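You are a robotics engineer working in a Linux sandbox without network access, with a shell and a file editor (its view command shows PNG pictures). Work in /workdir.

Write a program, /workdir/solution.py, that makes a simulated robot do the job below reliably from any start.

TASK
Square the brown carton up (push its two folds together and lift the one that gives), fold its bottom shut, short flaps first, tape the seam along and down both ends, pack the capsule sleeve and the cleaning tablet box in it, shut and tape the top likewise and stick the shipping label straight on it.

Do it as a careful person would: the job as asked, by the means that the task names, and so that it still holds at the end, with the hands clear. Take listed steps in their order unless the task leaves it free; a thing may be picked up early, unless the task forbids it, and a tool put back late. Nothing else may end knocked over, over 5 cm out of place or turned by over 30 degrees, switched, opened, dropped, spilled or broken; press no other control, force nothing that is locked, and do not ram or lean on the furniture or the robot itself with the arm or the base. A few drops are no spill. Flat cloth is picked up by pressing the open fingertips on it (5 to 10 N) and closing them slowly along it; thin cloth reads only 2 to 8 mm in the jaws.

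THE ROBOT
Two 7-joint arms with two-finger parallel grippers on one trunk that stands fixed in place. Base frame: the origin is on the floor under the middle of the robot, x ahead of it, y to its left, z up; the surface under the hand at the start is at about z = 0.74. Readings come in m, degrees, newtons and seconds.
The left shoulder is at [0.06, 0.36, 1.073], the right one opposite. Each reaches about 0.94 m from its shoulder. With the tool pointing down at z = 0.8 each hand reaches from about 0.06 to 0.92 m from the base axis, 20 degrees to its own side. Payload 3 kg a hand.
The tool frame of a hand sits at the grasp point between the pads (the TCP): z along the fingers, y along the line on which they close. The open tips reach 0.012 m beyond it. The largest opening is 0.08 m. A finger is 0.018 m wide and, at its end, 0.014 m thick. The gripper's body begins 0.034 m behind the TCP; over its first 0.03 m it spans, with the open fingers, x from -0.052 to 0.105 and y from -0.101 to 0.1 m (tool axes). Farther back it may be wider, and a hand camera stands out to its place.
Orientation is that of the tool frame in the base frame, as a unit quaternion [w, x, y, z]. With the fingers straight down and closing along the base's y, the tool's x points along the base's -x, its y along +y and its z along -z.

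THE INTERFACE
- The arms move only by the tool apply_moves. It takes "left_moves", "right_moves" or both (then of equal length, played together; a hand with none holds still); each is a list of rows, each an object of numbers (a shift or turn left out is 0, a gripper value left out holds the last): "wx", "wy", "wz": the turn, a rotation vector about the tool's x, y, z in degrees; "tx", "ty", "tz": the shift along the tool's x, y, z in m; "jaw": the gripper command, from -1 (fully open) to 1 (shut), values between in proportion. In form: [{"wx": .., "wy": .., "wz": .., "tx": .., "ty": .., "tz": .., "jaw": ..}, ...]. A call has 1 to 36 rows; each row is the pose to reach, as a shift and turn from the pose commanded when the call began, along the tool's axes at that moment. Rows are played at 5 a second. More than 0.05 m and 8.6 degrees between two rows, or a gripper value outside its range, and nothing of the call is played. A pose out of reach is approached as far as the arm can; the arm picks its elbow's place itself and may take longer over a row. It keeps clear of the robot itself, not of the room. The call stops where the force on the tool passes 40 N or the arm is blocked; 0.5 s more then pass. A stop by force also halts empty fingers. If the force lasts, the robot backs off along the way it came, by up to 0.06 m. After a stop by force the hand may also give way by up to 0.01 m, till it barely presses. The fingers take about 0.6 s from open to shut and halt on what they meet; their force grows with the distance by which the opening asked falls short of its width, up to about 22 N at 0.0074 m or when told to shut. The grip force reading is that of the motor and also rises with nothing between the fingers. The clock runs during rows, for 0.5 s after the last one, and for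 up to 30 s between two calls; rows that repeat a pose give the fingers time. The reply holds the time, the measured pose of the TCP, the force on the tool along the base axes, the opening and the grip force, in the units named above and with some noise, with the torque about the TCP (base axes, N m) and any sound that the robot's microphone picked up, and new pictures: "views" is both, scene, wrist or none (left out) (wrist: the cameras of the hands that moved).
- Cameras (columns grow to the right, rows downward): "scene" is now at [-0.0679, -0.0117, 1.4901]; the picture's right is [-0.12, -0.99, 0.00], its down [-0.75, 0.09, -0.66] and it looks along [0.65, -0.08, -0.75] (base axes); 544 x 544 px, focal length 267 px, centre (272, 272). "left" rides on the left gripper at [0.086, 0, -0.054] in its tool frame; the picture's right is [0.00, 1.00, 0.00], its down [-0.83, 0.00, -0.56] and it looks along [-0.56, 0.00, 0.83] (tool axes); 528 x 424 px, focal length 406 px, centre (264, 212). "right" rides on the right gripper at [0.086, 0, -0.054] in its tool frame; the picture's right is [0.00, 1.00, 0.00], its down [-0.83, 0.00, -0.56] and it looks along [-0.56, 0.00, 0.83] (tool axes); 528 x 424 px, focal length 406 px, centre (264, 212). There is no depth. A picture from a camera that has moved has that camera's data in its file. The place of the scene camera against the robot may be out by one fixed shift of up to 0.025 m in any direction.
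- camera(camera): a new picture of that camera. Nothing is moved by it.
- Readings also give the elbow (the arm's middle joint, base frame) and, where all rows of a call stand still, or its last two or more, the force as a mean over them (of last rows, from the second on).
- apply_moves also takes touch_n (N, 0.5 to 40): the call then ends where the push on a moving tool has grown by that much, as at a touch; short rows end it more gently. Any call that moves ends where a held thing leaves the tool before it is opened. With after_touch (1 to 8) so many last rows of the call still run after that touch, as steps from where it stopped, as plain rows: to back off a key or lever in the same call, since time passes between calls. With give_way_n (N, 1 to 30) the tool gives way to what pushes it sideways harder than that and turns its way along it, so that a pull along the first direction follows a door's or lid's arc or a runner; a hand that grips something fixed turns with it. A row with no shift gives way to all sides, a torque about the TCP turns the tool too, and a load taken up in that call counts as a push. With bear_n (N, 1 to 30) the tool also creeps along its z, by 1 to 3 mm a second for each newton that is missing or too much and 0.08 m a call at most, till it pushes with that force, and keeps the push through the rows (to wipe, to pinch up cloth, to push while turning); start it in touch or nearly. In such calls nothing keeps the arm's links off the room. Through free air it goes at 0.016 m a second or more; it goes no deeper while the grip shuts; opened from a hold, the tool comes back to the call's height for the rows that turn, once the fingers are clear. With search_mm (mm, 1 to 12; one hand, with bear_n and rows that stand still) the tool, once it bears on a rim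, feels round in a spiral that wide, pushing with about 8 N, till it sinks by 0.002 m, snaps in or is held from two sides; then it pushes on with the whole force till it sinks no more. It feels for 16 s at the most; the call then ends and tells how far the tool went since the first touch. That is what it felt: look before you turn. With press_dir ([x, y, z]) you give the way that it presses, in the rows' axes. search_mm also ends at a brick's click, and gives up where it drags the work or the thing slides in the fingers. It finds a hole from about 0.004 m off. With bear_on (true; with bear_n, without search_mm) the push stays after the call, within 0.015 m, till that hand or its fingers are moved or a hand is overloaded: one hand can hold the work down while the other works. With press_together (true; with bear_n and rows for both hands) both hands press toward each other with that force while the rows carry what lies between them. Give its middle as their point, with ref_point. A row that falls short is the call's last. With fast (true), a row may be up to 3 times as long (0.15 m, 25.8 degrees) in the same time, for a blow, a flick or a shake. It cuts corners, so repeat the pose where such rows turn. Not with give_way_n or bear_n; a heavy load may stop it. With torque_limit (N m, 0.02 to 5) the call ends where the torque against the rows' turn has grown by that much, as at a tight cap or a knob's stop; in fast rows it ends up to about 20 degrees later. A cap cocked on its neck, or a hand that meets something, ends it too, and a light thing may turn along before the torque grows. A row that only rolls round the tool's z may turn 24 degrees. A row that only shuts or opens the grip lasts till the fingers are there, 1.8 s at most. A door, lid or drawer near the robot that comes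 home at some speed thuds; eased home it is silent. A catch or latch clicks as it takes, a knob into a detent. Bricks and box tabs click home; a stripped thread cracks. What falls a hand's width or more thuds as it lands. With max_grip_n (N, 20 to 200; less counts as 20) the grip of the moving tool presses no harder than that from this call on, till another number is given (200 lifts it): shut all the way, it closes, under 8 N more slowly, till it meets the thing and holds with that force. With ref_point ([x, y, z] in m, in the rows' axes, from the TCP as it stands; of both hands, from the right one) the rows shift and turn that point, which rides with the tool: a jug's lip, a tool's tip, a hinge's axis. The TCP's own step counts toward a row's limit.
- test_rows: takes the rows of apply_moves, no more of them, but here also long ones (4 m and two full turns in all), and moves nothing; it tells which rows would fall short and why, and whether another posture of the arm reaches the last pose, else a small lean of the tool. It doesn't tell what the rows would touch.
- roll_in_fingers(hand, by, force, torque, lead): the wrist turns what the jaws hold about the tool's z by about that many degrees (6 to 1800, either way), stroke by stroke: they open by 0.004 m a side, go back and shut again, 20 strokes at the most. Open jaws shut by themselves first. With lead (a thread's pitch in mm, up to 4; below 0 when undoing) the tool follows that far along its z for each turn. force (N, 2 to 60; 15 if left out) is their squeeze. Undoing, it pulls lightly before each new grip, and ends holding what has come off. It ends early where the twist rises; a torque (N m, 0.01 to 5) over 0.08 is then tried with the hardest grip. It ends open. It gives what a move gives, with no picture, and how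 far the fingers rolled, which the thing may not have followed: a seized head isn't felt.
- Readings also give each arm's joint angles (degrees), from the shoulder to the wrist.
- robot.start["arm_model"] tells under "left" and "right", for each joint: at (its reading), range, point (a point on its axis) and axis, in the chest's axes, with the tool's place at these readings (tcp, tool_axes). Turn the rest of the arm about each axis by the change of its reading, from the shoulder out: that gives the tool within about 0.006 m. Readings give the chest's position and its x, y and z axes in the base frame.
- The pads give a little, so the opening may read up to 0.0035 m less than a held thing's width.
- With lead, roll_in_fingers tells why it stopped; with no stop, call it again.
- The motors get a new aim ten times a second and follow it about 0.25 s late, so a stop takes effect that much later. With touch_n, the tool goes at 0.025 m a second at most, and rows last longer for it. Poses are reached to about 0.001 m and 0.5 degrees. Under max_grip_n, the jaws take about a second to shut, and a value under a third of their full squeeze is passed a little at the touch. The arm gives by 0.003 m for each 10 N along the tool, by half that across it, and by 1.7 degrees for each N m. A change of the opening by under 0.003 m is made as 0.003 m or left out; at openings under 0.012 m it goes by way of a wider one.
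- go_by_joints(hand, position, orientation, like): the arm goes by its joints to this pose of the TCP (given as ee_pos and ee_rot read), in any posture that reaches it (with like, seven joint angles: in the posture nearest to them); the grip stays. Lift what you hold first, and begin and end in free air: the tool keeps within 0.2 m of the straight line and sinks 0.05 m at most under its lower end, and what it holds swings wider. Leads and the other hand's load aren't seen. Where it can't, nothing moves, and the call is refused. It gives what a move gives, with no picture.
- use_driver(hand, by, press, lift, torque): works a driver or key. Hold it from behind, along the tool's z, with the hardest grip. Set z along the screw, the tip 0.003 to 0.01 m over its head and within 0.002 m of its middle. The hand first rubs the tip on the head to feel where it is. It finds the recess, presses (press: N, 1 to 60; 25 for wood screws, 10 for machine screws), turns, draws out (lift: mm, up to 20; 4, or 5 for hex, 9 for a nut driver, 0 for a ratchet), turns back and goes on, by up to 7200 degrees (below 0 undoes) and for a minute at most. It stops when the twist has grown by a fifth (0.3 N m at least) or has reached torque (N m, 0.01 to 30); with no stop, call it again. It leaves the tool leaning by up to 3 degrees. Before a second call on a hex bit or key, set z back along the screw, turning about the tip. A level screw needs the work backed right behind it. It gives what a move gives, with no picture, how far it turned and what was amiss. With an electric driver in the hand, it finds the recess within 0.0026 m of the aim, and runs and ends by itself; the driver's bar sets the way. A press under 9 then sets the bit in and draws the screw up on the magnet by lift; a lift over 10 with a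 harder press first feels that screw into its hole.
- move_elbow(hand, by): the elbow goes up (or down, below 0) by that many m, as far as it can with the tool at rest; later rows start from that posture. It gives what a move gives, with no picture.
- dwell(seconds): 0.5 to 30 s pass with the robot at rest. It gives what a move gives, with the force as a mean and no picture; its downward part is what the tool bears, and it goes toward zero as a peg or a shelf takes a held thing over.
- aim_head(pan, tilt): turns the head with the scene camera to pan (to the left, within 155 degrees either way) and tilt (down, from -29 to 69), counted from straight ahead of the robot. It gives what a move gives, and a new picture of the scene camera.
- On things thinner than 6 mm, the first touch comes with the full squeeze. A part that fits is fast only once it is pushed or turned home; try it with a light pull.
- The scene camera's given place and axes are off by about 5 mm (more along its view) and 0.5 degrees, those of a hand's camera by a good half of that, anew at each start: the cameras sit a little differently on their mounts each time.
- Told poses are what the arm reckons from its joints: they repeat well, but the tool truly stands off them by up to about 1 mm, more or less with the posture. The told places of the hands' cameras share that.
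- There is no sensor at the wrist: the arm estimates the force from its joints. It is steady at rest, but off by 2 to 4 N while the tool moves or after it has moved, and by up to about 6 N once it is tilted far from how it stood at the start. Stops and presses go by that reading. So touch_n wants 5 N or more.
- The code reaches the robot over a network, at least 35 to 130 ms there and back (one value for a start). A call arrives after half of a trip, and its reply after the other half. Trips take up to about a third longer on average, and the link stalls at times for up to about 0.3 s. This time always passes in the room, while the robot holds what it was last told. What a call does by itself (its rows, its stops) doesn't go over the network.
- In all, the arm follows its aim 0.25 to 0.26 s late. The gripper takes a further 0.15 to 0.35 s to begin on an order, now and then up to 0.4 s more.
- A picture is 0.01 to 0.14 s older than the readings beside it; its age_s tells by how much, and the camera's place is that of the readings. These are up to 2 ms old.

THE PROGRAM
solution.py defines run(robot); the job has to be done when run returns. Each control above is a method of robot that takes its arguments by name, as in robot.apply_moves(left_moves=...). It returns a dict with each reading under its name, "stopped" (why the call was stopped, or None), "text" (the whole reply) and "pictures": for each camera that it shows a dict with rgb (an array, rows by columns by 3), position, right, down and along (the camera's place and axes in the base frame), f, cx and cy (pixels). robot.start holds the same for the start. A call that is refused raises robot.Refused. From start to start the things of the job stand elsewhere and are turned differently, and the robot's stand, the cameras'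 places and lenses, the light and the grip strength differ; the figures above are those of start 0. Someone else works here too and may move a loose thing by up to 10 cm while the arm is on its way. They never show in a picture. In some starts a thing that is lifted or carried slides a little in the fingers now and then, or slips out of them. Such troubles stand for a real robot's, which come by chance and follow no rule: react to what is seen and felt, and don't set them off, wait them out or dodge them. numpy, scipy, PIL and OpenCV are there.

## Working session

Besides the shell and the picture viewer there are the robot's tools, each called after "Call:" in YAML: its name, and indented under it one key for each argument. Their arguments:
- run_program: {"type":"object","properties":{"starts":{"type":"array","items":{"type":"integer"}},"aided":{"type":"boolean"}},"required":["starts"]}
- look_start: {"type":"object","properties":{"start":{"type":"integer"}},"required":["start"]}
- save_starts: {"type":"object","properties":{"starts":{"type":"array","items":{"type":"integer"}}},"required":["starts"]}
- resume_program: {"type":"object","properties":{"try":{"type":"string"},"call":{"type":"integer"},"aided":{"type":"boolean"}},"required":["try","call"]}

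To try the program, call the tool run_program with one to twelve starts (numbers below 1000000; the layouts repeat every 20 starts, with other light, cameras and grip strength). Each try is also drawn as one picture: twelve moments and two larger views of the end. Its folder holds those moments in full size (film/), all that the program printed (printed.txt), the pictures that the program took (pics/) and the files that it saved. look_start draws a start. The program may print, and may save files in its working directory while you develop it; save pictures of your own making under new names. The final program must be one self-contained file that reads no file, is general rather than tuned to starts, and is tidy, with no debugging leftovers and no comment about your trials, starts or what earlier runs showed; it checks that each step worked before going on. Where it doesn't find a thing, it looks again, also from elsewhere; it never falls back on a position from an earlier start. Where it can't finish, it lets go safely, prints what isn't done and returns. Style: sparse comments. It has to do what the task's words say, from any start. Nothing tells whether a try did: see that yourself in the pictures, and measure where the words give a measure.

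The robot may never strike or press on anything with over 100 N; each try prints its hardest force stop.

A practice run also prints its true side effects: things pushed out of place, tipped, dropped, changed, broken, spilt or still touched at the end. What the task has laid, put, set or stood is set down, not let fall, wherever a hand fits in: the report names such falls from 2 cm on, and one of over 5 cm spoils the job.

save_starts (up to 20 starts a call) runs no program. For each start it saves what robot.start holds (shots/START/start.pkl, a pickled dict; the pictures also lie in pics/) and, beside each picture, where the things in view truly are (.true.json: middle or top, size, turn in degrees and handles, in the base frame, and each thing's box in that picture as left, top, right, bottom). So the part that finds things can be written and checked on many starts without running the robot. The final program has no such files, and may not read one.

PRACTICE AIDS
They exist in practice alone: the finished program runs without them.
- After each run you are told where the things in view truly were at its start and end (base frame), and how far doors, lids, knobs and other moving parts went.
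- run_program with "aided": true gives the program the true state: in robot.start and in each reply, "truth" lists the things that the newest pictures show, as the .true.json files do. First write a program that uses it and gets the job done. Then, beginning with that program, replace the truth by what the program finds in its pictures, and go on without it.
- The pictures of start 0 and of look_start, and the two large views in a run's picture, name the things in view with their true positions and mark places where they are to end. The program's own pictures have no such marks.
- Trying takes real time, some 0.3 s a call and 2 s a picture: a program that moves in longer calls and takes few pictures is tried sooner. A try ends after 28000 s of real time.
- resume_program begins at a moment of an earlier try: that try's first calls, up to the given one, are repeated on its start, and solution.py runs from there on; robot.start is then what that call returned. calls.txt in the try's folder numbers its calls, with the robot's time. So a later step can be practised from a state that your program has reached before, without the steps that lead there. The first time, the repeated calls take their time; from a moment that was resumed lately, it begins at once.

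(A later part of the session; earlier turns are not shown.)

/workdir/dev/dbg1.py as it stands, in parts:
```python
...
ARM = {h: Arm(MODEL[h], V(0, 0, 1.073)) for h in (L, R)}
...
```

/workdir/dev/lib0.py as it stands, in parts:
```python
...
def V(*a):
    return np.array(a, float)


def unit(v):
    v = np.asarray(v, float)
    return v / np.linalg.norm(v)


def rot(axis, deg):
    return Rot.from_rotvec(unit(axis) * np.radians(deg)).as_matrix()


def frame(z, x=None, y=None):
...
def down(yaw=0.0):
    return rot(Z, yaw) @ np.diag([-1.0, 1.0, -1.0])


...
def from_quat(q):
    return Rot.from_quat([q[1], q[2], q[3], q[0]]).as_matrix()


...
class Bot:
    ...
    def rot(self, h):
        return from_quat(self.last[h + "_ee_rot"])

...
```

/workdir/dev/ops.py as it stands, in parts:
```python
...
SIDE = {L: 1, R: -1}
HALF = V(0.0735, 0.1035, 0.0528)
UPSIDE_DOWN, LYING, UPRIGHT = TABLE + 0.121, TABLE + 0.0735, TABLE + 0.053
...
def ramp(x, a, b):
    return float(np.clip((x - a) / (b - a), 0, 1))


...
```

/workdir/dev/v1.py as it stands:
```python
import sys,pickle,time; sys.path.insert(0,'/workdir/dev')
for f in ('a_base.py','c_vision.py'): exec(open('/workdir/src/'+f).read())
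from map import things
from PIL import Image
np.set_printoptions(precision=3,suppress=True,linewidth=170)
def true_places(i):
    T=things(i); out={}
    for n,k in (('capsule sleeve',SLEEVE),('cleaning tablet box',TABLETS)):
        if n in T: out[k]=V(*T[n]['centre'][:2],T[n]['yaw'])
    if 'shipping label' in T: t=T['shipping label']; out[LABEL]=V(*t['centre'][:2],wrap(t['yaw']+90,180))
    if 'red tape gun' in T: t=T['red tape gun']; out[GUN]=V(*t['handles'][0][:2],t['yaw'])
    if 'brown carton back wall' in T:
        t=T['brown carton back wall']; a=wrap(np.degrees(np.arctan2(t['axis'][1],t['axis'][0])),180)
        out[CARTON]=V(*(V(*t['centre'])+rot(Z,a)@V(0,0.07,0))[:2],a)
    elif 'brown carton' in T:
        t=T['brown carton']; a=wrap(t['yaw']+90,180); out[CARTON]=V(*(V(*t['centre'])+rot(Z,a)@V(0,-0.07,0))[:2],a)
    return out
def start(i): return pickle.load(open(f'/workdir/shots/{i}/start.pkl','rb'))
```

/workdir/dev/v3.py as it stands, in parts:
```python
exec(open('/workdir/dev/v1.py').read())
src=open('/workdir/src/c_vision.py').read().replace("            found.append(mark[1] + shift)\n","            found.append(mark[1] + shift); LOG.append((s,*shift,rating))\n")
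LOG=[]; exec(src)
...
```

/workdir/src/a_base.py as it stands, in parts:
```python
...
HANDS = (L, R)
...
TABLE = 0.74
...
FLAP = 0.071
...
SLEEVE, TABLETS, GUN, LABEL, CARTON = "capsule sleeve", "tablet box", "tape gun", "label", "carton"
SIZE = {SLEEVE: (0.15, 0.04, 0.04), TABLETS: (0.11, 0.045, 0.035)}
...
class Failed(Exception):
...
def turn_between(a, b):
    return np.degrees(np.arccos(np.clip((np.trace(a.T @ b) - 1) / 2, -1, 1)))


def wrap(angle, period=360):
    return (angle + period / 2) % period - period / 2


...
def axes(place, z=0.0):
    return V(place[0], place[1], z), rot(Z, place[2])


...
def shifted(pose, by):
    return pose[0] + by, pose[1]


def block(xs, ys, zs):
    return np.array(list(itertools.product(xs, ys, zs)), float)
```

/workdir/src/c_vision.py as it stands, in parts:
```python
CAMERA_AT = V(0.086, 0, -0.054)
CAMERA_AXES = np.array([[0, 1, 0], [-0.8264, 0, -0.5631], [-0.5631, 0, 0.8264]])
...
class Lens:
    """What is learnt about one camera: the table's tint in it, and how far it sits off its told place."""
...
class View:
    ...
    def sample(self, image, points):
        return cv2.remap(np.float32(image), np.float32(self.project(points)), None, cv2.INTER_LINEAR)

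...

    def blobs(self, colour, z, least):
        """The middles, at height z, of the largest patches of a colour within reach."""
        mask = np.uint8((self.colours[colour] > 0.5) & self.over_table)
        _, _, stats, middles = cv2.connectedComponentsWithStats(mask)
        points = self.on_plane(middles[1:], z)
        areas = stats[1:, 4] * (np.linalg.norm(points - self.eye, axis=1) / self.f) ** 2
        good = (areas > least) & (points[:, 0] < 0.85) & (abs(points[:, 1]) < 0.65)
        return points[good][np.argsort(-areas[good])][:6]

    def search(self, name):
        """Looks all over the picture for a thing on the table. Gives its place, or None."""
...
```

```bash
cd /workdir; python - <<'E'
s=open('src/c_vision.py').read()
s=s.replace('''    def blobs(self''','''    def front_edge(self):
        xs, ys = np.arange(0.1, 0.6, 0.002), np.arange(-0.4, 0.4, 0.02)
        top = self.sample(self.table * (self.light > 0.6), block(xs, ys, [TABLE]).reshape(len(xs), len(ys), 3))
        return float(np.median(xs[np.argmax(np.cumsum(top - 0.5, 0)[-1] - np.cumsum(top - 0.5, 0), 0)]))

    def blobs(self''')
open('src/c_vision.py','w').write(s)
E
cat > dev/v4.py <<'E'
exec(open('/workdir/dev/v1.py').read())
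for i in range(int(sys.argv[1]),int(sys.argv[2])):
    s=start(i); P=true_places(i); pic=s['pictures']['scene']; lens=Lens(); t0=time.time()
    edge=View(pic,lens).front_edge(); v=View(pic,lens,edge); out=f'{i:2d} e={edge:.3f} '
    for n in (CARTON,GUN,SLEEVE,TABLETS,LABEL):
        p=v.search(n)
        if p is None: out+=f'|{n[:3]} NONE {v.last_match:.2f}     '
        elif n not in P: out+=f'|{n[:3]} {p} '
        else: d=p-P[n]; out+=f'|{n[:3]} {d[0]*1000:3.0f} {d[1]*1000:3.0f} {wrap(d[2],360 if n==GUN else 180):3.0f} {v.last_match:.2f}'
    print(out,'%.1fs'%(time.time()-t0),flush=True)
E
export OMP_NUM_THREADS=1; (python dev/v4.py 0 20 > /tmp/a.txt & python dev/v4.py 20 40 > /tmp/b.txt; wait); cat /tmp/a.txt /tmp/b.txt
```

```text
 0 e=0.270 |car  -3 -21   1 0.95|tap  -0 -20   1 0.83|cap  -2 -18  -1 0.85|tab NONE 0.00     |lab  -8 -17   0 0.66 0.4s
 1 e=0.357 |car -24 -17  -0 0.88|tap [ 0.306 -0.364  1.   ] |cap -23 -24   2 0.77|tab NONE 0.34     |lab -21 -26  -1 0.57 0.5s
 2 e=0.230 |car   1  15   0 0.87|tap  -2  23   0 0.83|cap  -2  12   0 0.85|tab  -4  18  -5 0.69|lab  -1  12   0 0.70 0.5s
 3 e=0.290 |car  16 -17   0 0.93|tap [ 0.443 -0.407 -3.   ] |cap  16 -18   1 0.83|tab NONE 0.00     |lab  14 -17  -2 0.69 0.5s
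 4 e=0.483 |car NONE 0.39     |tap -38  23   1 0.81|cap NONE 0.00     |tab -40  21   0 0.79|lab -39  12   2 0.63 0.4s
 5 e=0.531 |car NONE 0.00     |tap NONE 0.38     |cap -11  13  -2 0.80|tab NONE 0.00     |lab  -7  11   0 0.62 0.3s
 6 e=0.344 |car   0  19   2 0.95|tap   3  21   1 0.85|cap   3  22  -1 0.88|tab  -1  24   8 0.89|lab   2  23   1 0.70 0.5s
 7 e=0.240 |car  15  -2   1 0.90|tap  10   5   1 0.79|cap   9  -3   2 0.76|tab NONE 0.00     |lab   8  -6   1 0.59 0.5s
 8 e=0.311 |car [ 0.391 -0.04  -6.   ] |tap  -3   8   2 0.82|cap  -2  -2   2 0.83|tab  11   3 -37 0.59|lab  -2  -6   1 0.63 0.5s
 9 e=0.190 |car -35  -1  -0 0.92|tap -37   4   2 0.81|cap -43  -2   1 0.86|tab -41  -1  -5 0.60|lab -43  -7  -0 0.54 0.4s
10 e=0.266 |car -13   8   1 0.92|tap -13  15   1 0.85|cap -13   9   2 0.84|tab NONE 0.00     |lab -17   6   0 0.65 0.4s
11 e=0.280 |car   6 -17   1 0.91|tap   6 -15   0 0.80|cap   8 -19  -1 0.78|tab NONE 0.00     |lab   1 -19   2 0.60 0.4s
12 e=0.312 |car -12  10   1 0.93|tap [ 0.511 -0.44   0.5  ] |cap  -7  10  -0 0.77|tab NONE 0.00     |lab -15  12   2 0.66 0.5s
13 e=0.232 |car   4 -15   0 0.93|tap   1 -10   2 0.85|cap   6 -13  -2 0.89|tab  -1 -14   2 0.74|lab   6 -14  -0 0.70 0.5s
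14 e=0.290 |car  16  -2   0 0.92|tap  15   0   1 0.79|cap  18  -5   1 0.86|tab   8   1   0 0.80|lab  13  -6   0 0.61 0.4s
15 e=0.234 |car  13 -30   0 0.90|tap  14 -30   0 0.84|cap  13 -27  -0 0.87|tab  29 -29  15 0.64|lab   9 -27  -1 0.66 0.4s
16 e=0.423 |car  -1 -19   3 0.88|tap   1 -12   1 0.80|cap  -0 -19  -6 0.81|tab NONE 0.00     |lab  -0 -23   1 0.58 0.4s
17 e=0.284 |car   8  25   1 0.93|tap   6  28   1 0.82|cap  12  24   1 0.79|tab  27   9  24 0.59|lab NONE 0.10      0.5s
18 e=0.508 |car -14  -9   2 0.92|tap [ 0.495 -0.495  0.   ] |cap -18  -8   7 0.73|tab   8  -3  19 0.60|lab -14  -4   2 0.71 0.4s
19 e=0.312 |car -15   1   0 0.93|tap -17   5   1 0.83|cap -17   1   1 0.83|tab   9  17 -41 0.48|lab -17   2   0 0.66 0.4s
20 e=0.268 |car  -9 -14   1 0.89|tap -13  -8   2 0.82|cap -13 -15   0 0.79|tab NONE 0.00     |lab -13 -18   0 0.56 0.5s
21 e=0.486 |car NONE 0.39     |tap NONE 0.34     |cap  -4  -2   0 0.81|tab NONE 0.33     |lab  -5  -4   2 0.65 0.4s
22 e=0.238 |car  11   7  -1 0.88|tap   9  13   0 0.82|cap  11   8   0 0.82|tab NONE 0.00     |lab  10  10   2 0.69 0.4s
23 e=0.263 |car -13 -24   0 0.94|tap -13 -23   0 0.81|cap -11 -25   1 0.81|tab NONE 0.00     |lab -13 -25  -0 0.68 0.5s
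24 e=0.483 |car  21 -524  78 0.40|tap -28   5   2 0.77|cap NONE 0.00     |tab -37   7  12 0.71|lab NONE 0.19      0.4s
25 e=0.386 |car -19 -16   2 0.88|tap -16  -6   0 0.81|cap -19 -17  -1 0.84|tab NONE 0.00     |lab -29 -17   2 0.58 0.4s
26 e=0.457 |car NONE 0.00     |tap -19  -7   0 0.84|cap -19  -7  -2 0.90|tab -22  -6   2 0.82|lab -18  -8  -2 0.74 0.4s
27 e=0.232 |car   9  14   2 0.91|tap   7  18  -0 0.79|cap   5  12   2 0.73|tab NONE 0.00     |lab   3  10   2 0.54 0.5s
28 e=0.397 |car   2  12   3 0.94|tap   9  13   2 0.84|cap   3  18  -0 0.83|tab NONE 0.00     |lab  -0  17   2 0.68 0.5s
29 e=0.226 |car   3  19   1 0.92|tap   4  22   2 0.80|cap  -3  19  -2 0.85|tab  -3  20  -2 0.64|lab  -4  18   4 0.62 0.5s
30 e=0.258 |car -16 -13   1 0.92|tap -19  -9   0 0.82|cap -16 -13   2 0.83|tab NONE 0.00     |lab -20 -14  -2 0.56 0.4s
31 e=0.256 |car -22   1   0 0.91|tap -28   9   1 0.82|cap -21  -3   1 0.82|tab NONE 0.35     |lab -26  -6   0 0.57 0.5s
32 e=0.315 |car -15 -14   0 0.91|tap -22  -5   0 0.81|cap -16 -16   1 0.81|tab  17  16 -50 0.48|lab -18 -18   0 0.69 0.5s
33 e=0.222 |car  -4 -20   0 0.93|tap  -9 -18   0 0.81|cap   1 -20  -5 0.82|tab NONE 0.00     |lab  -4 -21  -0 0.58 0.4s
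34 e=0.282 |car   9 -20   0 0.92|tap   5 -15   0 0.82|cap  13 -22  -3 0.86|tab   4 -21   7 0.80|lab   8 -23   4 0.61 0.5s
35 e=0.232 |car   9 -16  -0 0.90|tap   7 -14   0 0.85|cap   8 -18   1 0.83|tab NONE 0.36     |lab   8 -17  -0 0.59 0.5s
36 e=0.441 |car  -3 -11   2 0.88|tap   0  -6   2 0.74|cap   3 -10   0 0.76|tab NONE 0.00     |lab   3 -13   1 0.56 0.5s
37 e=0.400 |car  -9 -18   2 0.94|tap  -3 -18   2 0.84|cap  -8 -14   2 0.79|tab  12 -27  15 0.60|lab  -9 -15  -4 0.69 0.5s
38 e=0.390 |car -38   4   0 0.89|tap -32  11   4 0.65|cap -38   4   2 0.74|tab NONE 0.13     |lab -39   1   0 0.61 0.5s
39 e=0.433 |car -27 -11   1 0.92|tap -25  -8   1 0.78|cap -26 -15   0 0.80|tab  12   5 -50 0.54|lab -24 -11   0 0.67 0.5s
```

```bash
cd /workdir
cat > src/b_motion.py <<'E'
class Arm:
    """Kinematics, to choose postures that keep the elbow up and the joints off their limits."""

    def __init__(self, model, chest):
        self.q0 = np.radians(model["at"])
        self.low, self.high = np.radians(model["range"]).T
        self.points = np.array(model["point"]) + chest
        self.axes = np.array([unit(a) for a in model["axis"]])
        self.tcp = np.array(model["tcp"]) + chest
        self.tool = Rotation.from_matrix(np.array(model["tool_axes"]).T).as_matrix()

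    def forward(self, q):
        r, t, points, spins = np.eye(3), np.zeros(3), [], []
        for point, axis, angle in zip(self.points, self.axes, np.degrees(q - self.q0)):
            points.append(r @ point + t)
            spins.append(r @ axis)
            m = rot(spins[-1], angle)
            r, t = m @ r, m @ (t - points[-1]) + points[-1]
        p = r @ self.tcp + t
        return p, r @ self.tool, np.vstack([np.cross(spins, p - points).T, 0.3 * np.transpose(spins)])

    def solve(self, pose, q, rounds):
        for _ in range(rounds):
            at, tool, jac = self.forward(q)
            miss = np.r_[pose[0] - at, 0.3 * Rotation.from_matrix(pose[1] @ tool.T).as_rotvec()]
            if np.linalg.norm(miss) < 3e-4:
                break
            dq = jac.T @ np.linalg.solve(jac @ jac.T + 1e-4 * np.eye(6), miss)
            q = np.clip(q + dq * min(1, 0.4 / abs(dq).max()), self.low, self.high)
        return q, np.linalg.norm(miss)

    def follow(self, poses, q):
        """The least distance from a joint limit along the poses, in degrees, and the last posture."""
        least = 180.0
        for pose in poses[:1] + path(poses[0], poses[1:], 0.07, 16):
            q, miss = self.solve(pose, q, 12)
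            least = min(least, np.degrees(np.minimum(q - self.low, self.high - q)).min() - 1000 * miss)
            if least < -10:
                break
        return least, q

    def posture(self, poses):
        """A natural posture at poses[0] from which the arm can follow them all, and its margin."""
        found = []
        for twist, roll in itertools.product((0, 70, -70), (-150, -45, 60)):
            q = np.radians([20, 10, 0, 130, twist, 60, roll])
            for _ in range(3):
                q[2] = 0
                q, miss = self.solve(poses[0], q, 15)
            if all(abs(q - other).max() > 0.3 for other in found):
                found.append(q)
        margins = [self.follow(poses, q)[0] for q in found]
        costs = [abs(q[2]) + abs(q[0]) / 2 + max(0, abs(q[4]) - 1.8) + max(0, -q[5]) / 2 - min(m, 20) / 50 + 3 * (m < 0)
                 for q, m in zip(found, margins)]
        return found[np.argmin(costs)], margins[np.argmin(costs)]


def between(a, b, shares):
    turns = Slerp([0, 1], Rotation.from_matrix([a[1], b[1]]))(shares).as_matrix()
    return [(a[0] + (b[0] - a[0]) * k, r) for k, r in zip(shares, turns)]


def path(start, poses, step, turn=8.0):
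    out = []
    for a, b in zip([start, *poses], poses):
        n = int(max(np.linalg.norm(b[0] - a[0]) / step, turn_between(a[1], b[1]) / turn) + 0.999)
        out += between(a, b, np.linspace(0, 1, max(n, 1) + 1)[1:])
    return out


class Bot:
    def __init__(self, robot):
        self.robot, self.last, self.heard = robot, robot.start, ""
        self.arms = {h: Arm(robot.start["arm_model"][h], np.array(robot.start["chest position"])) for h in HANDS}
        self.aim = {h: self.pose(h) for h in HANDS}

    def pose(self, h):
        w, x, y, z = self.last[h + "_ee_rot"]
        return V(*self.last[h + "_ee_pos"]), Rotation.from_quat([x, y, z, w]).as_matrix()

    def force(self, h):
        return V(*self.last[h + "_contact_force"])

    def gap(self, h):
        return self.last[h + "_finger_gap"]

    def sync(self, *hands):
        self.aim.update({h: self.pose(h) for h in hands})

    def take(self, reply, touching=False):
        self.last = reply
        self.heard += " ".join(line for line in reply["text"].split("\n") if "heard" in line)
        if reply["stopped"]:
            self.sync(*HANDS)
            if not touching:
                raise Failed(f"the arm was stopped: {reply['stopped']}")

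    def rows(self, h, poses, gaps):
        at, tool = self.aim[h]
        rows = []
        for (p, r), gap in zip(poses, gaps):
            move = (*tool.T @ (p - at), *np.degrees(Rotation.from_matrix(tool.T @ r).as_rotvec()))
            rows.append(dict(zip(("tx", "ty", "tz", "wx", "wy", "wz"), map(float, move))))
            if gap is not None:
                rows[-1]["jaw"] = float(np.clip(1 - gap / 0.04, -1, 1))
        return rows

    def play(self, paths, gaps=None, **options):
        """Plays one pose a row for each hand in paths; gaps holds an opening, or one for each row."""
        count = max(map(len, paths.values()))
        paths = {h: poses + poses[-1:] * (count - len(poses)) for h, poses in paths.items()}
        gaps = {h: np.broadcast_to((gaps or {}).get(h), count) for h in paths}
        for i in range(0, count, 36):
            moves = {h + "_moves": self.rows(h, poses[i:i + 36], gaps[h][i:]) for h, poses in paths.items()}
            self.aim.update({h: poses[i:i + 36][-1] for h, poses in paths.items()})
            self.take(self.robot.apply_moves(**moves, **options), "touch_n" in options)
            if self.last["stopped"]:
                return
            for h in paths:
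                (p, r), (aim, tool) = self.pose(h), self.aim[h]
                if np.linalg.norm(p - aim) > 0.015 or turn_between(r, tool) > 6:
                    self.sync(*HANDS)
                    raise Failed(f"the {h} arm fell short")

    def creep(self, h, *poses, step=0.004, gap=None, **options):
        self.play({h: path(self.aim[h], poses, step)}, {h: gap}, **options)

    def move_all(self, routes, gaps=None, step=0.045):
        paths = {}
        for h, poses in routes.items():
            *early, before, end = [self.aim[h]] + path(self.aim[h], poses, step)
            paths[h] = (early + [before])[1:] + between(before, end, (0.6, 0.9, 1.0))
        self.play(paths, gaps)

    def move(self, h, *poses, step=0.045, gap=None):
        self.move_all({h: poses}, {h: gap}, step)

    def jaws(self, h, gap):
        self.play({h: [self.aim[h]] * 6}, {h: gap})

    def dwell(self, seconds):
        self.take(self.robot.dwell(seconds=seconds))

    def enter(self, h, poses, like=None):
        """Goes through free air to poses[0], in a posture that suits all of poses."""
        arm = self.arms[h]
        best, margin = arm.posture(poses) if like is None else (arm.solve(poses[0], np.radians(like), 30)[0], 15)
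        on_the_way, q = arm.follow([self.aim[h], poses[0]], np.radians(self.last[h + "_joint angles"]))
        if on_the_way > 2 and abs(q - best).max() < 0.35 and arm.follow(poses, q)[0] > min(15, margin - 2):
            return self.move(h, poses[0])
        x, y, z, w = Rotation.from_matrix(poses[0][1]).as_quat().tolist()
        reply = self.robot.go_by_joints(hand=h, position=poses[0][0].tolist(), orientation=[w, x, y, z],
                                        like=np.degrees(best).tolist())
        self.aim[h] = poses[0]
        self.take(reply)


E
cat > src/d_poses.py <<'E'
# Poses are (position, rotation) of a hand, in the axes of the thing that they work on.
HOME = {L: (V(0.35, 0.27, 1.25), rot(Z, -12) @ rot(Y, 12) @ down()),
        R: (V(0.35, -0.39, 1.25), rot(Z, 12) @ rot(Y, 12) @ down())}
GUN_GRIP, GUN_ROLLER = V(0.05, 0, 0), V(0.235, -0.033, 0)
GUN_TOOL = rot(Y, -17.5) @ down()


def on(place, pose):
    origin, K = axes(place)
    return origin + K @ pose[0], K @ pose[1]


def raised(pose, z):
    return V(*pose[0][:2], max(z, pose[0][2])), pose[1]


def touch(at, r, toward, gap=0.0, finger=0):
    """The pose in which the fingertips' leading corner, edge or face, seen along `toward`, lies at `at`."""
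    corners = np.array([r @ V(x, side * (gap / 2 + y), 0.012) for x in (-0.009, 0.009) for y in (0, 0.014)
                        for side in (-1, 1) if side * finger >= 0])
    depth = corners @ toward
    weight = np.exp((depth - depth.max()) / 0.0007)
    lead = weight @ corners / weight.sum()
    return at - lead - toward * (depth.max() - lead @ toward), r


def view_pose(h, target, distance, lean=20):
    along = unit(V(np.tan(np.radians(lean)), -0.15 * SIDE[h], -1))
    r = frame(along, Y) @ CAMERA_AXES
    return target - distance * along - r @ CAMERA_AT, r


def square_pose(h, a, push=0.0, press=0.003):
    """The end walls have risen by a degrees. The left hand backs one fold, the right one hooks the other."""
    fold, s = V(0, 0.17 - 0.06 * ramp(a, 30, 75), TABLE), np.radians(a)
    if h == L:
        tilt, away = 7 + 23 * ramp(a, 30, 70), ramp(a, 105, 130)
        r = rot(X, -tilt) @ down(-90)
        out = max(0, 0.012 - 0.08 / np.tan(np.radians(min(a, 105)))) + 0.1 * away
        up = 0.001 + 0.018 * np.sin(np.radians(tilt)) + 0.003 * ramp(a, 15, 30) + 0.12 * away
        return fold + V(0, out, up) - r @ V(-0.009, 0, 0.012), r
    tilt = 10 - 5 * ramp(a, 55, 85) - 5 * ramp(a, 100, 120)
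    r = rot(X, tilt) @ down()
    along = -0.2 - 0.14 * np.cos(s) + push + (0.002 - push) * ramp(a, 5, 30)
    up = 0.0036 + 0.14 * np.sin(s) + (0.0035 - 0.046 * np.sin(np.radians(tilt)) - press) * ramp(a, 70, 95)
    return fold + V(0, along, up) - r @ V(0, -0.023, 0.012), r


# Quarter turns of the carton: its middle's height before and after, where it is clamped, the hands' first pitch.
FLIPS = ((LYING, UPSIDE_DOWN, V(-0.015, 0, 0.02), -30), (UPSIDE_DOWN, LYING, V(-0.03, 0, 0), -35),
         (LYING, UPRIGHT, V(-0.03, 0, 0.02), -50))


def flip_pose(h, flip, k, lift=0.0, out=-0.002):
    before, after, grip, pitch = flip
    s, a = SIDE[h], np.radians(90 * k)
    height = TABLE + (before - TABLE) * np.cos(a) + (after - TABLE) * np.sin(a) + lift
    r = rot(Y, pitch + 90 * k) @ rot(X, s * 28) @ frame(-s * Y, Z) @ rot(X, -10 if h == L else 14)
    return touch(rot(Y, 90 * k) @ grip + V(0, s * (HALF[1] + out), height), r, -s * Y)


def flap_pose(hinge, inward, angle, r, reach, off, gap, finger=0):
    a = np.radians(angle)
    normal = np.sin(a) * Z - np.cos(a) * inward
    return touch(hinge + reach * (np.cos(a) * Z + np.sin(a) * inward) + (0.00175 + off) * normal, r, -normal, gap, finger)


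def short_pose(h, z, a, off=0.0):
    s = SIDE[h]
    r = rot(X, -s * np.interp(a, (0, 90, 135), (35, 25, 20))) @ down()
    return flap_pose(V(-0.008, s * 0.102, z + 0.0465), -s * Y, a, r, 0.038, off, 0.08, -s)


def long_pose(h, z, a, off=0.0):
    s, lean = -SIDE[h], np.interp(a, (-25, 10), (0, 30))
    r, hinge = rot(Y, s * lean) @ down(90 + 90 * s), V(s * 0.072, 0, z + 0.051)
    if a < -lean:
        return hinge + FLAP * rot(Y, -s * a) @ Z + r @ V(0.0105 + off, 0, 0.001), r
    return flap_pose(hinge, -s * X, a, r, np.interp(a, (40, 70), (0.058, 0.042)), off, 0.06)


def spread_pose(h, z, a, off=0.0):
    s = -SIDE[h]
    r = rot(Y, s * np.interp(a, (30, 90), (30, 18))) @ down(90 + 90 * s)
    off += 0.013 * np.tan(np.radians(max(0, 30 - a)))
    return flap_pose(V(s * 0.072, 0, z + 0.051), s * X, a, r, np.interp(a, (30, 70), (0.058, 0.05)), off, 0.06)


def hold_pose(z, along, up):
    return touch(V(0, along, z + HALF[2] + up), rot(Z, -45) @ rot(Y, -28) @ down(), -Z, 0.06)


def gun_pose(z, along, up, pitch=-85):
    """The roller's axis lies over the seam at y = along, `up` above the carton's top."""
    x = rot(X, -pitch) @ -Y
    gun = np.column_stack([x, np.cross(X, x), X])
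    return V(0, along, z + HALF[2] + up) + gun @ (GUN_GRIP - GUN_ROLLER), gun @ GUN_TOOL


def grasp_pose(name, roll=0):
    """Near the thing's rear end, leaning back from the rest of it."""
    length, _, height = SIZE[name]
    return V(0.016 - length / 2, 0, TABLE + height / 2) + rot(X, roll) @ Z * (height / 2 - 0.004), rot(X, roll) @ rot(Y, -28) @ down(180)


def pack_pose(side, end, z):
    return V(side * 0.023, -end * 0.035, z), rot(Y, -side * 6) @ down(-90 * end)


def pinch_pose(at):
    """Fingers one above the other, pitched down along x, with their tips at `at`."""
    r = frame(rot(Y, 45) @ X, Y)
    return at - 0.012 * r[:, 2], r


def wipe_pose(x, y, up, tilt):
    return touch(V(x, y, UPRIGHT + HALF[2] + up), rot(X, -tilt) @ down(-90), -Z, 0.03)


E
cat > dev/p1.py <<'E'
exec(open('/workdir/dev/v1.py').read())
for f in ('b_motion.py','d_poses.py'): exec(open('/workdir/src/'+f).read())
s0=start(0); ARM={h:Arm(s0['arm_model'][h],V(*s0['chest position'])) for h in HANDS}
E
cat > dev/p2.py <<'E'
exec(open('/workdir/dev/p1.py').read())
old={}; 
for f in ('lib0.py','ops.py'): exec(open('/workdir/dev/'+f).read(),old)
print(abs(old['gun_hand'](V(0,.05,.8458+.01),-Y,-100)[0]-gun_pose(UPRIGHT,.05,.01,-100)[0]).max(),abs(old['gun_hand'](V(0,.05,.8458),-Y,-100)[1]-gun_pose(UPRIGHT,.05,.01,-100)[1]).max())
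for h in HANDS: print(abs(old['long_pose'](h,V(0,0,UPRIGHT),np.eye(3),-50)[0]-long_pose(h,UPRIGHT,-50)[0]).max(), ARM[h].posture([HOME[h]])[0]*57.3)
def tape_poses(z): return [(V(.125,-.28,z+.25),rot(Y,48)@GUN_TOOL),(V(.125,.17,z+.25),rot(Y,48)@GUN_TOOL),gun_pose(z,.15,.03),gun_pose(z,.135,-.05),gun_pose(z,.1,.01),gun_pose(z,.06,.01),gun_pose(z,-.09,.01,-141),gun_pose(z,-.11,-.052,-141),gun_pose(z,-.235,-.052,-141),gun_pose(z,-.235,.05,-110)]
ST={'sq':lambda h:[square_pose(h,a) for a in (2,45,70,105)],
 'f1a':lambda h:[flip_pose(h,FLIPS[0],0,.1,.045),flip_pose(h,FLIPS[0],0,0,.02),flip_pose(h,FLIPS[0],0),flip_pose(h,FLIPS[0],.4,.015)],
 'f1b':lambda h:[flip_pose(h,FLIPS[0],.5,.015),flip_pose(h,FLIPS[0],1),flip_pose(h,FLIPS[0],1,0,.02),flip_pose(h,FLIPS[0],1,.1,.05)],
 'f2a':lambda h:[flip_pose(h,FLIPS[1],0,.1,.045),flip_pose(h,FLIPS[1],0,0,.02),flip_pose(h,FLIPS[1],0),flip_pose(h,FLIPS[1],.4,.015)],
 'f2b':lambda h:[flip_pose(h,FLIPS[1],.5,.015),flip_pose(h,FLIPS[1],1),flip_pose(h,FLIPS[1],1,0,.02),flip_pose(h,FLIPS[1],1,.1,.05)],
 'f3a':lambda h:[flip_pose(h,FLIPS[2],0,.1,.045),flip_pose(h,FLIPS[2],0,0,.02),flip_pose(h,FLIPS[2],0),flip_pose(h,FLIPS[2],.4,.015)],
 'f3b':lambda h:[flip_pose(h,FLIPS[2],.5,.015),flip_pose(h,FLIPS[2],1),flip_pose(h,FLIPS[2],1,0,.02),flip_pose(h,FLIPS[2],1,.1,.05)],
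 'shD':lambda h:[short_pose(h,UPSIDE_DOWN,a) for a in (0,90,150)],
 'shU':lambda h:[short_pose(h,UPRIGHT,a) for a in (0,90,139)],
 'loU':lambda h:[long_pose(h,UPRIGHT,a) for a in (-63,10,90)],
 'tpD':lambda h:tape_poses(UPSIDE_DOWN) if h==R else None,'tpU':lambda h:tape_poses(UPRIGHT) if h==R else None}
def cell(n,place):
    out=[]
    for h in HANDS:
        P=ST[n](h)
        if P: out.append(ARM[h].posture([on(place,p) for p in P])[1])
    return out
if __name__=='__main__':
  for n in sys.argv[1:]:
    yaws=(-20,-10,0,10,20) if n in('sq','f1a') else (-15,-8,0,8)
    print(n,'cols: yaw',yaws,'x y(-.15,-.08,0)')
    for x in (.40,.43,.46,.49):
        print(' %.2f'%x,' | '.join(' '.join('%3.0f'%max(-9,min(cell(n,(x,y,a)))) for y in (-.15,-.08,0)) for a in yaws),flush=True)
E
export OMP_NUM_THREADS=1; time (python dev/p2.py sq f1a f1b f2a f2b f3a > /tmp/a.txt & python dev/p2.py f3b shD shU loU tpD tpU > /tmp/b.txt; wait); cat /tmp/a.txt; tail -n +4 /tmp/b.txt
```

```text
0.0 2.220446049250313e-16
0.0 [  8.6239 -36.555    5.3323 124.5183   3.3972 103.9195   1.0451]
0.0 [ -5.3411 -38.8006   1.2516 126.3127  -2.6735 103.9936 -16.835 ]
sq cols: yaw (-20, -10, 0, 10, 20) x y(-.15,-.08,0)
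 0.40   2   5  10 |   4   7  14 |   8  11  17 |   9  16  21 |   0  21  21
 0.43   5   8  14 |   9  12  18 |  14  17  21 |  13  12  23 |   4  26  22
 0.46  10  13  18 |  14  17  23 |  19  22  28 |  16  16  19 |   8   4  24
 0.49  15  18  23 |  20  23  28 |  25  27  32 |  21  21  24 |  12  10  10
f1a cols: yaw (-20, -10, 0, 10, 20) x y(-.15,-.08,0)
 0.40  -9  -9  -9 |   3   0   3 |  13  10   9 |  17   9   2 |  -9   6  -9
 0.43  -9  -9   2 |   8   6   8 |  18  15  14 |  21  13   7 |   2  10   2
 0.46   4   3   7 |  13  11  13 |  23  21  19 |  25  18  12 |   7  14   6
 0.49   9   8  12 |  18  16  18 |  28  26  24 |  29  22  17 |  11  18  11
f1b cols: yaw (-15, -8, 0, 8) x y(-.15,-.08,0)
 0.40  15  13  15 |  21  19  21 |  24  26  25 |  26  23  18
 0.43  17  18  20 |  20  23  26 |  22  24  27 |  25  26  23
 0.46  15  19  22 |  18  21  24 |  20  23  25 |  23  25  24
 0.49  12  16  20 |  15  18  22 |  18  21  23 |  21  23  22
f2a cols: yaw (-15, -8, 0, 8) x y(-.15,-.08,0)
 0.40  -9  -9  -9 |   1  -9  -2 |   9   6   5 |  16   7  -9
 0.43  -9  -9   1 |   6   3   5 |  14  11  10 |  20  11   4
 0.46   4   2   6 |  11   8  10 |  19  16  15 |  23  15   9
 0.49   9   8  11 |  16  14  15 |  24  21  20 |  27  20  14
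f2b cols: yaw (-15, -8, 0, 8) x y(-.15,-.08,0)
 0.40   9   8  11 |  15  14  15 |  22  21  20 |  27  19  14
 0.43  14  13  15 |  20  19  21 |  28  26  25 |  31  24  18
 0.46  19  18  20 |  26  24  26 |  28  31  30 |  31  28  23
 0.49  21  23  25 |  24  27  30 |  26  29  32 |  29  31  29
f3a cols: yaw (-15, -8, 0, 8) x y(-.15,-.08,0)
 0.40  -9  -1  -9 |  -9  -9  -8 |   6   3   4 |   3   7  -9
 0.43  -9  -9   1 |   3   1   4 |  11   8   9 |   7  11   3
 0.46   2   1   5 |   8   6   9 |  16  14  14 |  11  15   8
 0.49   7   6  10 |  13  12  14 |  21  19  19 |  15  19  13
f3b cols: yaw (-15, -8, 0, 8) x y(-.15,-.08,0)
 0.40   9   9  12 |  15  14  16 |  21  20  20 |  28  21  15
 0.43  14  13  17 |  20  19  21 |  26  25  25 |  33  25  19
 0.46  19  18  21 |  25  24  26 |  31  30  30 |  37  30  24
 0.49  24  23  26 |  30  29  31 |  37  36  35 |  41  34  29
shD cols: yaw (-15, -8, 0, 8) x y(-.15,-.08,0)
 0.40  -9  -6   6 |   4   4   8 |   9  10  13 |  13  15   9
 0.43   4   5  10 |   9   9  13 |  14  15  18 |  18  20  13
 0.46   9  10  15 |  15  15  18 |  19  21  23 |  23  25  18
 0.49  15  15  19 |  20  20  23 |  24  26  28 |  29  29  23
shU cols: yaw (-15, -8, 0, 8) x y(-.15,-.08,0)
 0.40   3   5  12 |   7   8  13 |  12  13  17 |  15  18  13
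 0.43   8  10  16 |  12  13  18 |  17  18  21 |  20  23  18
 0.46  13  14  20 |  17  18  22 |  22  23  26 |  25  28  22
 0.49  18  19  24 |  22  23  26 |  27  28  31 |  31  32  26
loU cols: yaw (-15, -8, 0, 8) x y(-.15,-.08,0)
 0.40  21   9   0 |  18   8  -5 |  14   6  -9 |  10   4  -9
 0.43  26  14   3 |  22  12   2 |  17  10   1 |  14   8  -1
 0.46  31  20   7 |  26  18   6 |  21  15   5 |  17  12   4
 0.49  37  28  12 |  31  24  11 |  26  20  10 |  21  16   8
tpD cols: yaw (-15, -8, 0, 8) x y(-.15,-.08,0)
 0.40  43  41  -9 |  41  43  -9 |  39  40  -9 |  37  37  -9
 0.43  42  37  -9 |  40  28  -9 |  37  -9  -9 |  34  20  -9
 0.46  41  -9  -9 |  37  -9  -9 |  35  -3  -9 |  31  11  -9
 0.49  -9  -9  -9 |  -9  -9  -9 |  -9  -9  -9 |   5  -9  -9
tpU cols: yaw (-15, -8, 0, 8) x y(-.15,-.08,0)
 0.40  45  41  37 |  51  49  19 |  48  49  -6 |  46  46  -9
 0.43  51  46  -9 |  49  45  -9 |  46  43  -9 |  43  43  -1
 0.46  47  20  -9 |  47  -9  -9 |  43   2  -9 |  40  -9  -9
 0.49  28  -9  -9 |  -9  -9  -9 |  -9   2  -9 |  33  -1  -9
real	0m40.088s
user	1m3.929s
sys	0m0.128s
```

```bash
cd /workdir; cat > dev/p3.py <<'E'
import sys; sys.argv=sys.argv[:1]
exec(open('/workdir/dev/p2.py').read().split("if __name__")[0])
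A=ARM[R]
for z in (UPSIDE_DOWN,UPRIGHT):
  for place in ((.43,-.09,-12),(.43,-.08,0),(.45,-.08,0),(.45,-.08,-8),(.45,-.12,0),(.43,-.04,0)):
    P=[on(place,p) for p in tape_poses(z)]
    q,m=A.posture([on((.42,-.15,0),p) for p in tape_poses(z)]); out=[]
    for k,p in enumerate(P):
        for pp in (path(P[k-1],[p],.03) if k else [p]): q,miss=A.solve(pp,q,30)
        out.append('%3.0f/%-2.0f'%(np.degrees(q[3]),miss*1000))
        if k==2: q2=np.degrees(q).round()
    print(place,*out,q2)
E
python dev/p3.py | tail -12; grep -h -E "enter|grip" runs/068*/printed.txt runs/06[1-4]*/printed.txt runs/04[5-7]*/printed.txt runs/057*/printed.txt | sort | uniq | head -30
```

```text
(0.43, -0.09, -12) 112/0   51/0   56/0   67/0   72/0   81/0  120/0  122/0  121/0  113/0  [ 19.  48.  24.  56.  42. 123.  68.]
(0.43, -0.08, 0)  98/0   40/0   50/0   62/0   67/0   76/0  107/0  108/0  103/0   99/0  [ 14.  59.  50.  50.  22. 126.  75.]
(0.45, -0.08, 0)  93/0   43/11  31/0   53/0   60/0   70/0  103/0  103/0   95/0   94/0  [ 18.  73.  68.  31.   7. 134.  84.]
(0.45, -0.08, -8) 103/0   17/8   38/0   56/0   64/0   74/0  114/0  115/0  110/0  106/0  [ 12.  72.  70.  38.   7. 126.  86.]
(0.45, -0.12, 0)  93/0   46/0   52/0   63/0   67/0   74/0  100/0  102/0   95/0   92/0  [ 22.  50.  22.  52.  38. 134.  63.]
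(0.43, -0.04, 0)  98/0   31/26  37/7   48/0   57/0   69/0  108/0  109/0  103/0  101/0  [ 18.  74.  75.  37.   2. 127.  87.]
(0.43, -0.09, -12) 119/0   64/0   61/0   68/0   76/0   84/0  122/0  123/0  121/0  119/0  [ 20.  50.  22.  61.  39. 119.  61.]
(0.43, -0.08, 0) 105/0   57/0   55/0   63/0   70/0   78/0  108/0  108/0  104/0  104/0  [ 25.  54.  23.  55.  35. 126.  59.]
(0.45, -0.08, 0) 100/0   46/0   45/0   55/0   64/0   72/0  104/0  104/0   98/0   99/0  [ 18.  65.  44.  45.  21. 127.  69.]
(0.45, -0.08, -8) 110/0   49/0   46/0   56/0   65/0   75/0  113/0  114/0  112/0  110/0  [ 23.  60.  24.  46.  37. 125.  65.]
(0.45, -0.12, 0) 100/0   60/0   58/0   65/0   71/0   78/0  102/0  102/0   96/0   98/0  [ 23.  51.  20.  58.  34. 128.  55.]
(0.43, -0.04, 0) 105/0   37/0   35/0   50/0   62/0   72/0  110/0  109/0  104/0  105/0  [ 21.  75.  62.  35.   7. 127.  78.]
enter left joints 16 > 12 27 [ 58.  -4.   7. 142.   1.  42.  51.]
enter left joints 22 > 11 18 [ 26.  -7.   1. 152.  99.  48.  11.]
enter left joints 23 > 7 19 [ 29.  -6.   1. 151. 101.  47.  11.]
enter left joints 26 > 28 19 [ 56. -15.   8. 143. -36.  38.  78.]
enter left joints 26 > 29 20 [ 56. -14.   8. 143. -36.  38.  78.]
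enter left joints 32 > 15 26 [ 27.   1.   1. 142.  56.  42. -29.]
enter left joints 5 > 6 6 [ 39. -34.   0. 169.  21.  17. -31.]
enter left rows 16 16
enter left rows 20 19
enter left rows 20 32
enter left rows 21 22
enter left rows 22 27
enter left rows 25 -23
enter left rows 30 26
enter right joints 51 > 49 10 [  20.   16.    1.   99.   15.   92. -150.]
enter right rows 10 51
enter right rows 13 13
enter right rows 16 16
enter right rows 21 18
enter right rows 21 21
enter right rows 22 18
enter right rows 26 56
enter right rows 27 -69
enter right rows 3 3
enter right rows 5 4
enter right rows 5 47
enter right rows 6 6
grip 0.022 [  -7.4   23.6    4.2  140.8  111.6    2.5 -125. ] sag -0.4 yaw 0.3 handle [-50.   1.  -1.]
grip 0.022 [  16.9   24.4  -19.   143.1  107.8   10.9 -115.7] sag -0.4 yaw 0.4 handle [-50.  -0.  -1.]
grip 0.022 [ -17.3   25.    13.2  138.2  119.    -1.  -135. ] sag 0.0 yaw 0.3 handle [-49.  -0.  -0.]
```

```bash
cd /workdir; cat > dev/p4.py <<'E'
import sys; sys.argv=sys.argv[:1]
exec(open('/workdir/dev/p1.py').read())
B={}; exec(open('/workdir/dev/body.py').read(),B)
A=ARM[R]
def run(place,z,W):
    top=z+HALF[2]
    ql=ARM[L].solve(on(place,hold_pose(z,-.065,-.004)),np.radians([52,15,3,131,5,0,-8]),40)[0]; SL=B['spheres'](L,ql)
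    g=(.43,-.45,0); p0=on(g,(GUN_GRIP+V(0,0,.769),GUN_TOOL)); q=A.solve(p0,np.radians([-7,23,4,140,111,2,-125]),40)[0]
    P=[shifted(p0,V(.05,0,.24))]+[on(place,w) for w in W(top)]+[on(place,gun_pose(z,.15,.03)),on(place,gun_pose(z,.135,-.05)),on(place,gun_pose(z,.1,.01)),on(place,gun_pose(z,.065,.01))]
    c=(9,''); j4=999; mg=999; low=9; far=0; ms=0
    for pp in path(p0,P,.03):
        q,miss=A.solve(pp,q,20); G=B['gunsph'](*pp); S=np.vstack([B['spheres'](R,q),G]); c=min(c,B['cl'](S,SL)); j4=min(j4,np.degrees(q[3])); mg=min(mg,B['margin'](R,q)); ms=max(ms,miss)
        o,K=axes(place); loc=(G[:,:3]-o)@K; d=np.linalg.norm(np.maximum(abs(loc-V(0,0,z))-HALF-V(0,0,.04),0),axis=1)-G[:,3]
        if loc[8:11,1].mean()<.145 and loc[8:11,0].mean()>.01: low=min(low,d.min())
        far=max(far,(G[:,0]+G[:,3]).max())
    return 'cl %.3f %-12s j4 %3.0f mg %3.0f miss %2.0f carton %.3f far %.2f'%(*c,j4,mg,ms*1000,low,far)
r48=rot(Y,48)@GUN_TOOL; r65=rot(Y,65)@GUN_TOOL
VAR={'old':lambda t:[(V(.125,-.28,t+.2),r48),(V(.125,.17,t+.2),r48)],
 'a':lambda t:[(V(.125,-.28,t+.2),r48),(V(.11,.05,t+.2),r48),(V(.05,.15,t+.22),rot(Y,75)@GUN_TOOL)],
 'b':lambda t:[(V(.11,-.28,t+.2),r65),(V(.11,.06,t+.2),r65),(V(.06,.15,t+.2),rot(Y,80)@GUN_TOOL)],
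 'c':lambda t:[(V(.13,-.28,t+.16),r65),(V(.13,.06,t+.16),r65),(V(.09,.15,t+.17),rot(Y,75)@GUN_TOOL)],
 'd':lambda t:[(V(.1,-.28,t+.25),r65),(V(.09,.0,t+.25),r65),(V(.03,.13,t+.25),rot(Y,85)@GUN_TOOL)]}
if __name__=='__main__':
  for n,W in VAR.items():
    for place in ((.43,-.09,-12),(.43,-.08,0),(.45,-.08,-4),(.44,-.04,-4)): print(n,place,run(place,UPSIDE_DOWN,W))
E
python dev/p4.py
```

```text
old (0.43, -0.09, -12) cl 0.037 roll-slab    j4  44 mg  18 miss  0 carton 0.043 far 0.73
old (0.43, -0.08, 0) cl 0.012 elbow-off    j4  24 mg  18 miss  3 carton 0.043 far 0.73
old (0.45, -0.08, -4) cl 0.022 elbow-slab   j4  34 mg  18 miss 22 carton 0.043 far 0.73
old (0.44, -0.04, -4) cl -0.009 elbow-slab   j4  11 mg   5 miss 41 carton 0.043 far 0.73
a (0.43, -0.09, -12) cl 0.037 roll-slab    j4  56 mg  18 miss  0 carton 0.003 far 0.73
a (0.43, -0.08, 0) cl 0.035 plate-off    j4  48 mg  18 miss  0 carton 0.003 far 0.73
a (0.45, -0.08, -4) cl 0.013 elbow-wrist  j4  28 mg  18 miss  0 carton 0.003 far 0.73
a (0.44, -0.04, -4) cl 0.011 elbow-slab   j4  33 mg  18 miss 17 carton 0.003 far 0.73
b (0.43, -0.09, -12) cl 0.037 roll-slab    j4  55 mg  18 miss  0 carton 0.000 far 0.73
b (0.43, -0.08, 0) cl 0.035 plate-off    j4  41 mg  18 miss  0 carton 0.000 far 0.73
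b (0.45, -0.08, -4) cl 0.017 elbow-slab   j4  21 mg  15 miss  7 carton 0.000 far 0.73
b (0.44, -0.04, -4) cl -0.009 elbow-slab   j4   8 mg   2 miss 20 carton 0.000 far 0.73
c (0.43, -0.09, -12) cl 0.037 roll-slab    j4  49 mg  18 miss  0 carton 0.013 far 0.73
c (0.43, -0.08, 0) cl 0.007 elbow-wrist  j4  26 mg  18 miss  5 carton 0.013 far 0.73
c (0.45, -0.08, -4) cl -0.014 elbow-slab   j4  10 mg   4 miss 20 carton 0.013 far 0.73
c (0.44, -0.04, -4) cl -0.078 fore-off     j4   6 mg   0 miss 199 carton 0.013 far 0.73
d (0.43, -0.09, -12) cl 0.018 roller-slab  j4  55 mg  18 miss  0 carton 0.003 far 0.73
d (0.43, -0.08, 0) cl 0.017 roller-slab  j4  48 mg  18 miss  0 carton 0.003 far 0.73
d (0.45, -0.08, -4) cl 0.008 elbow-off    j4  28 mg  18 miss  0 carton 0.003 far 0.73
d (0.44, -0.04, -4) cl -0.078 fore-off     j4   6 mg   0 miss 199 carton 0.003 far 0.73
```

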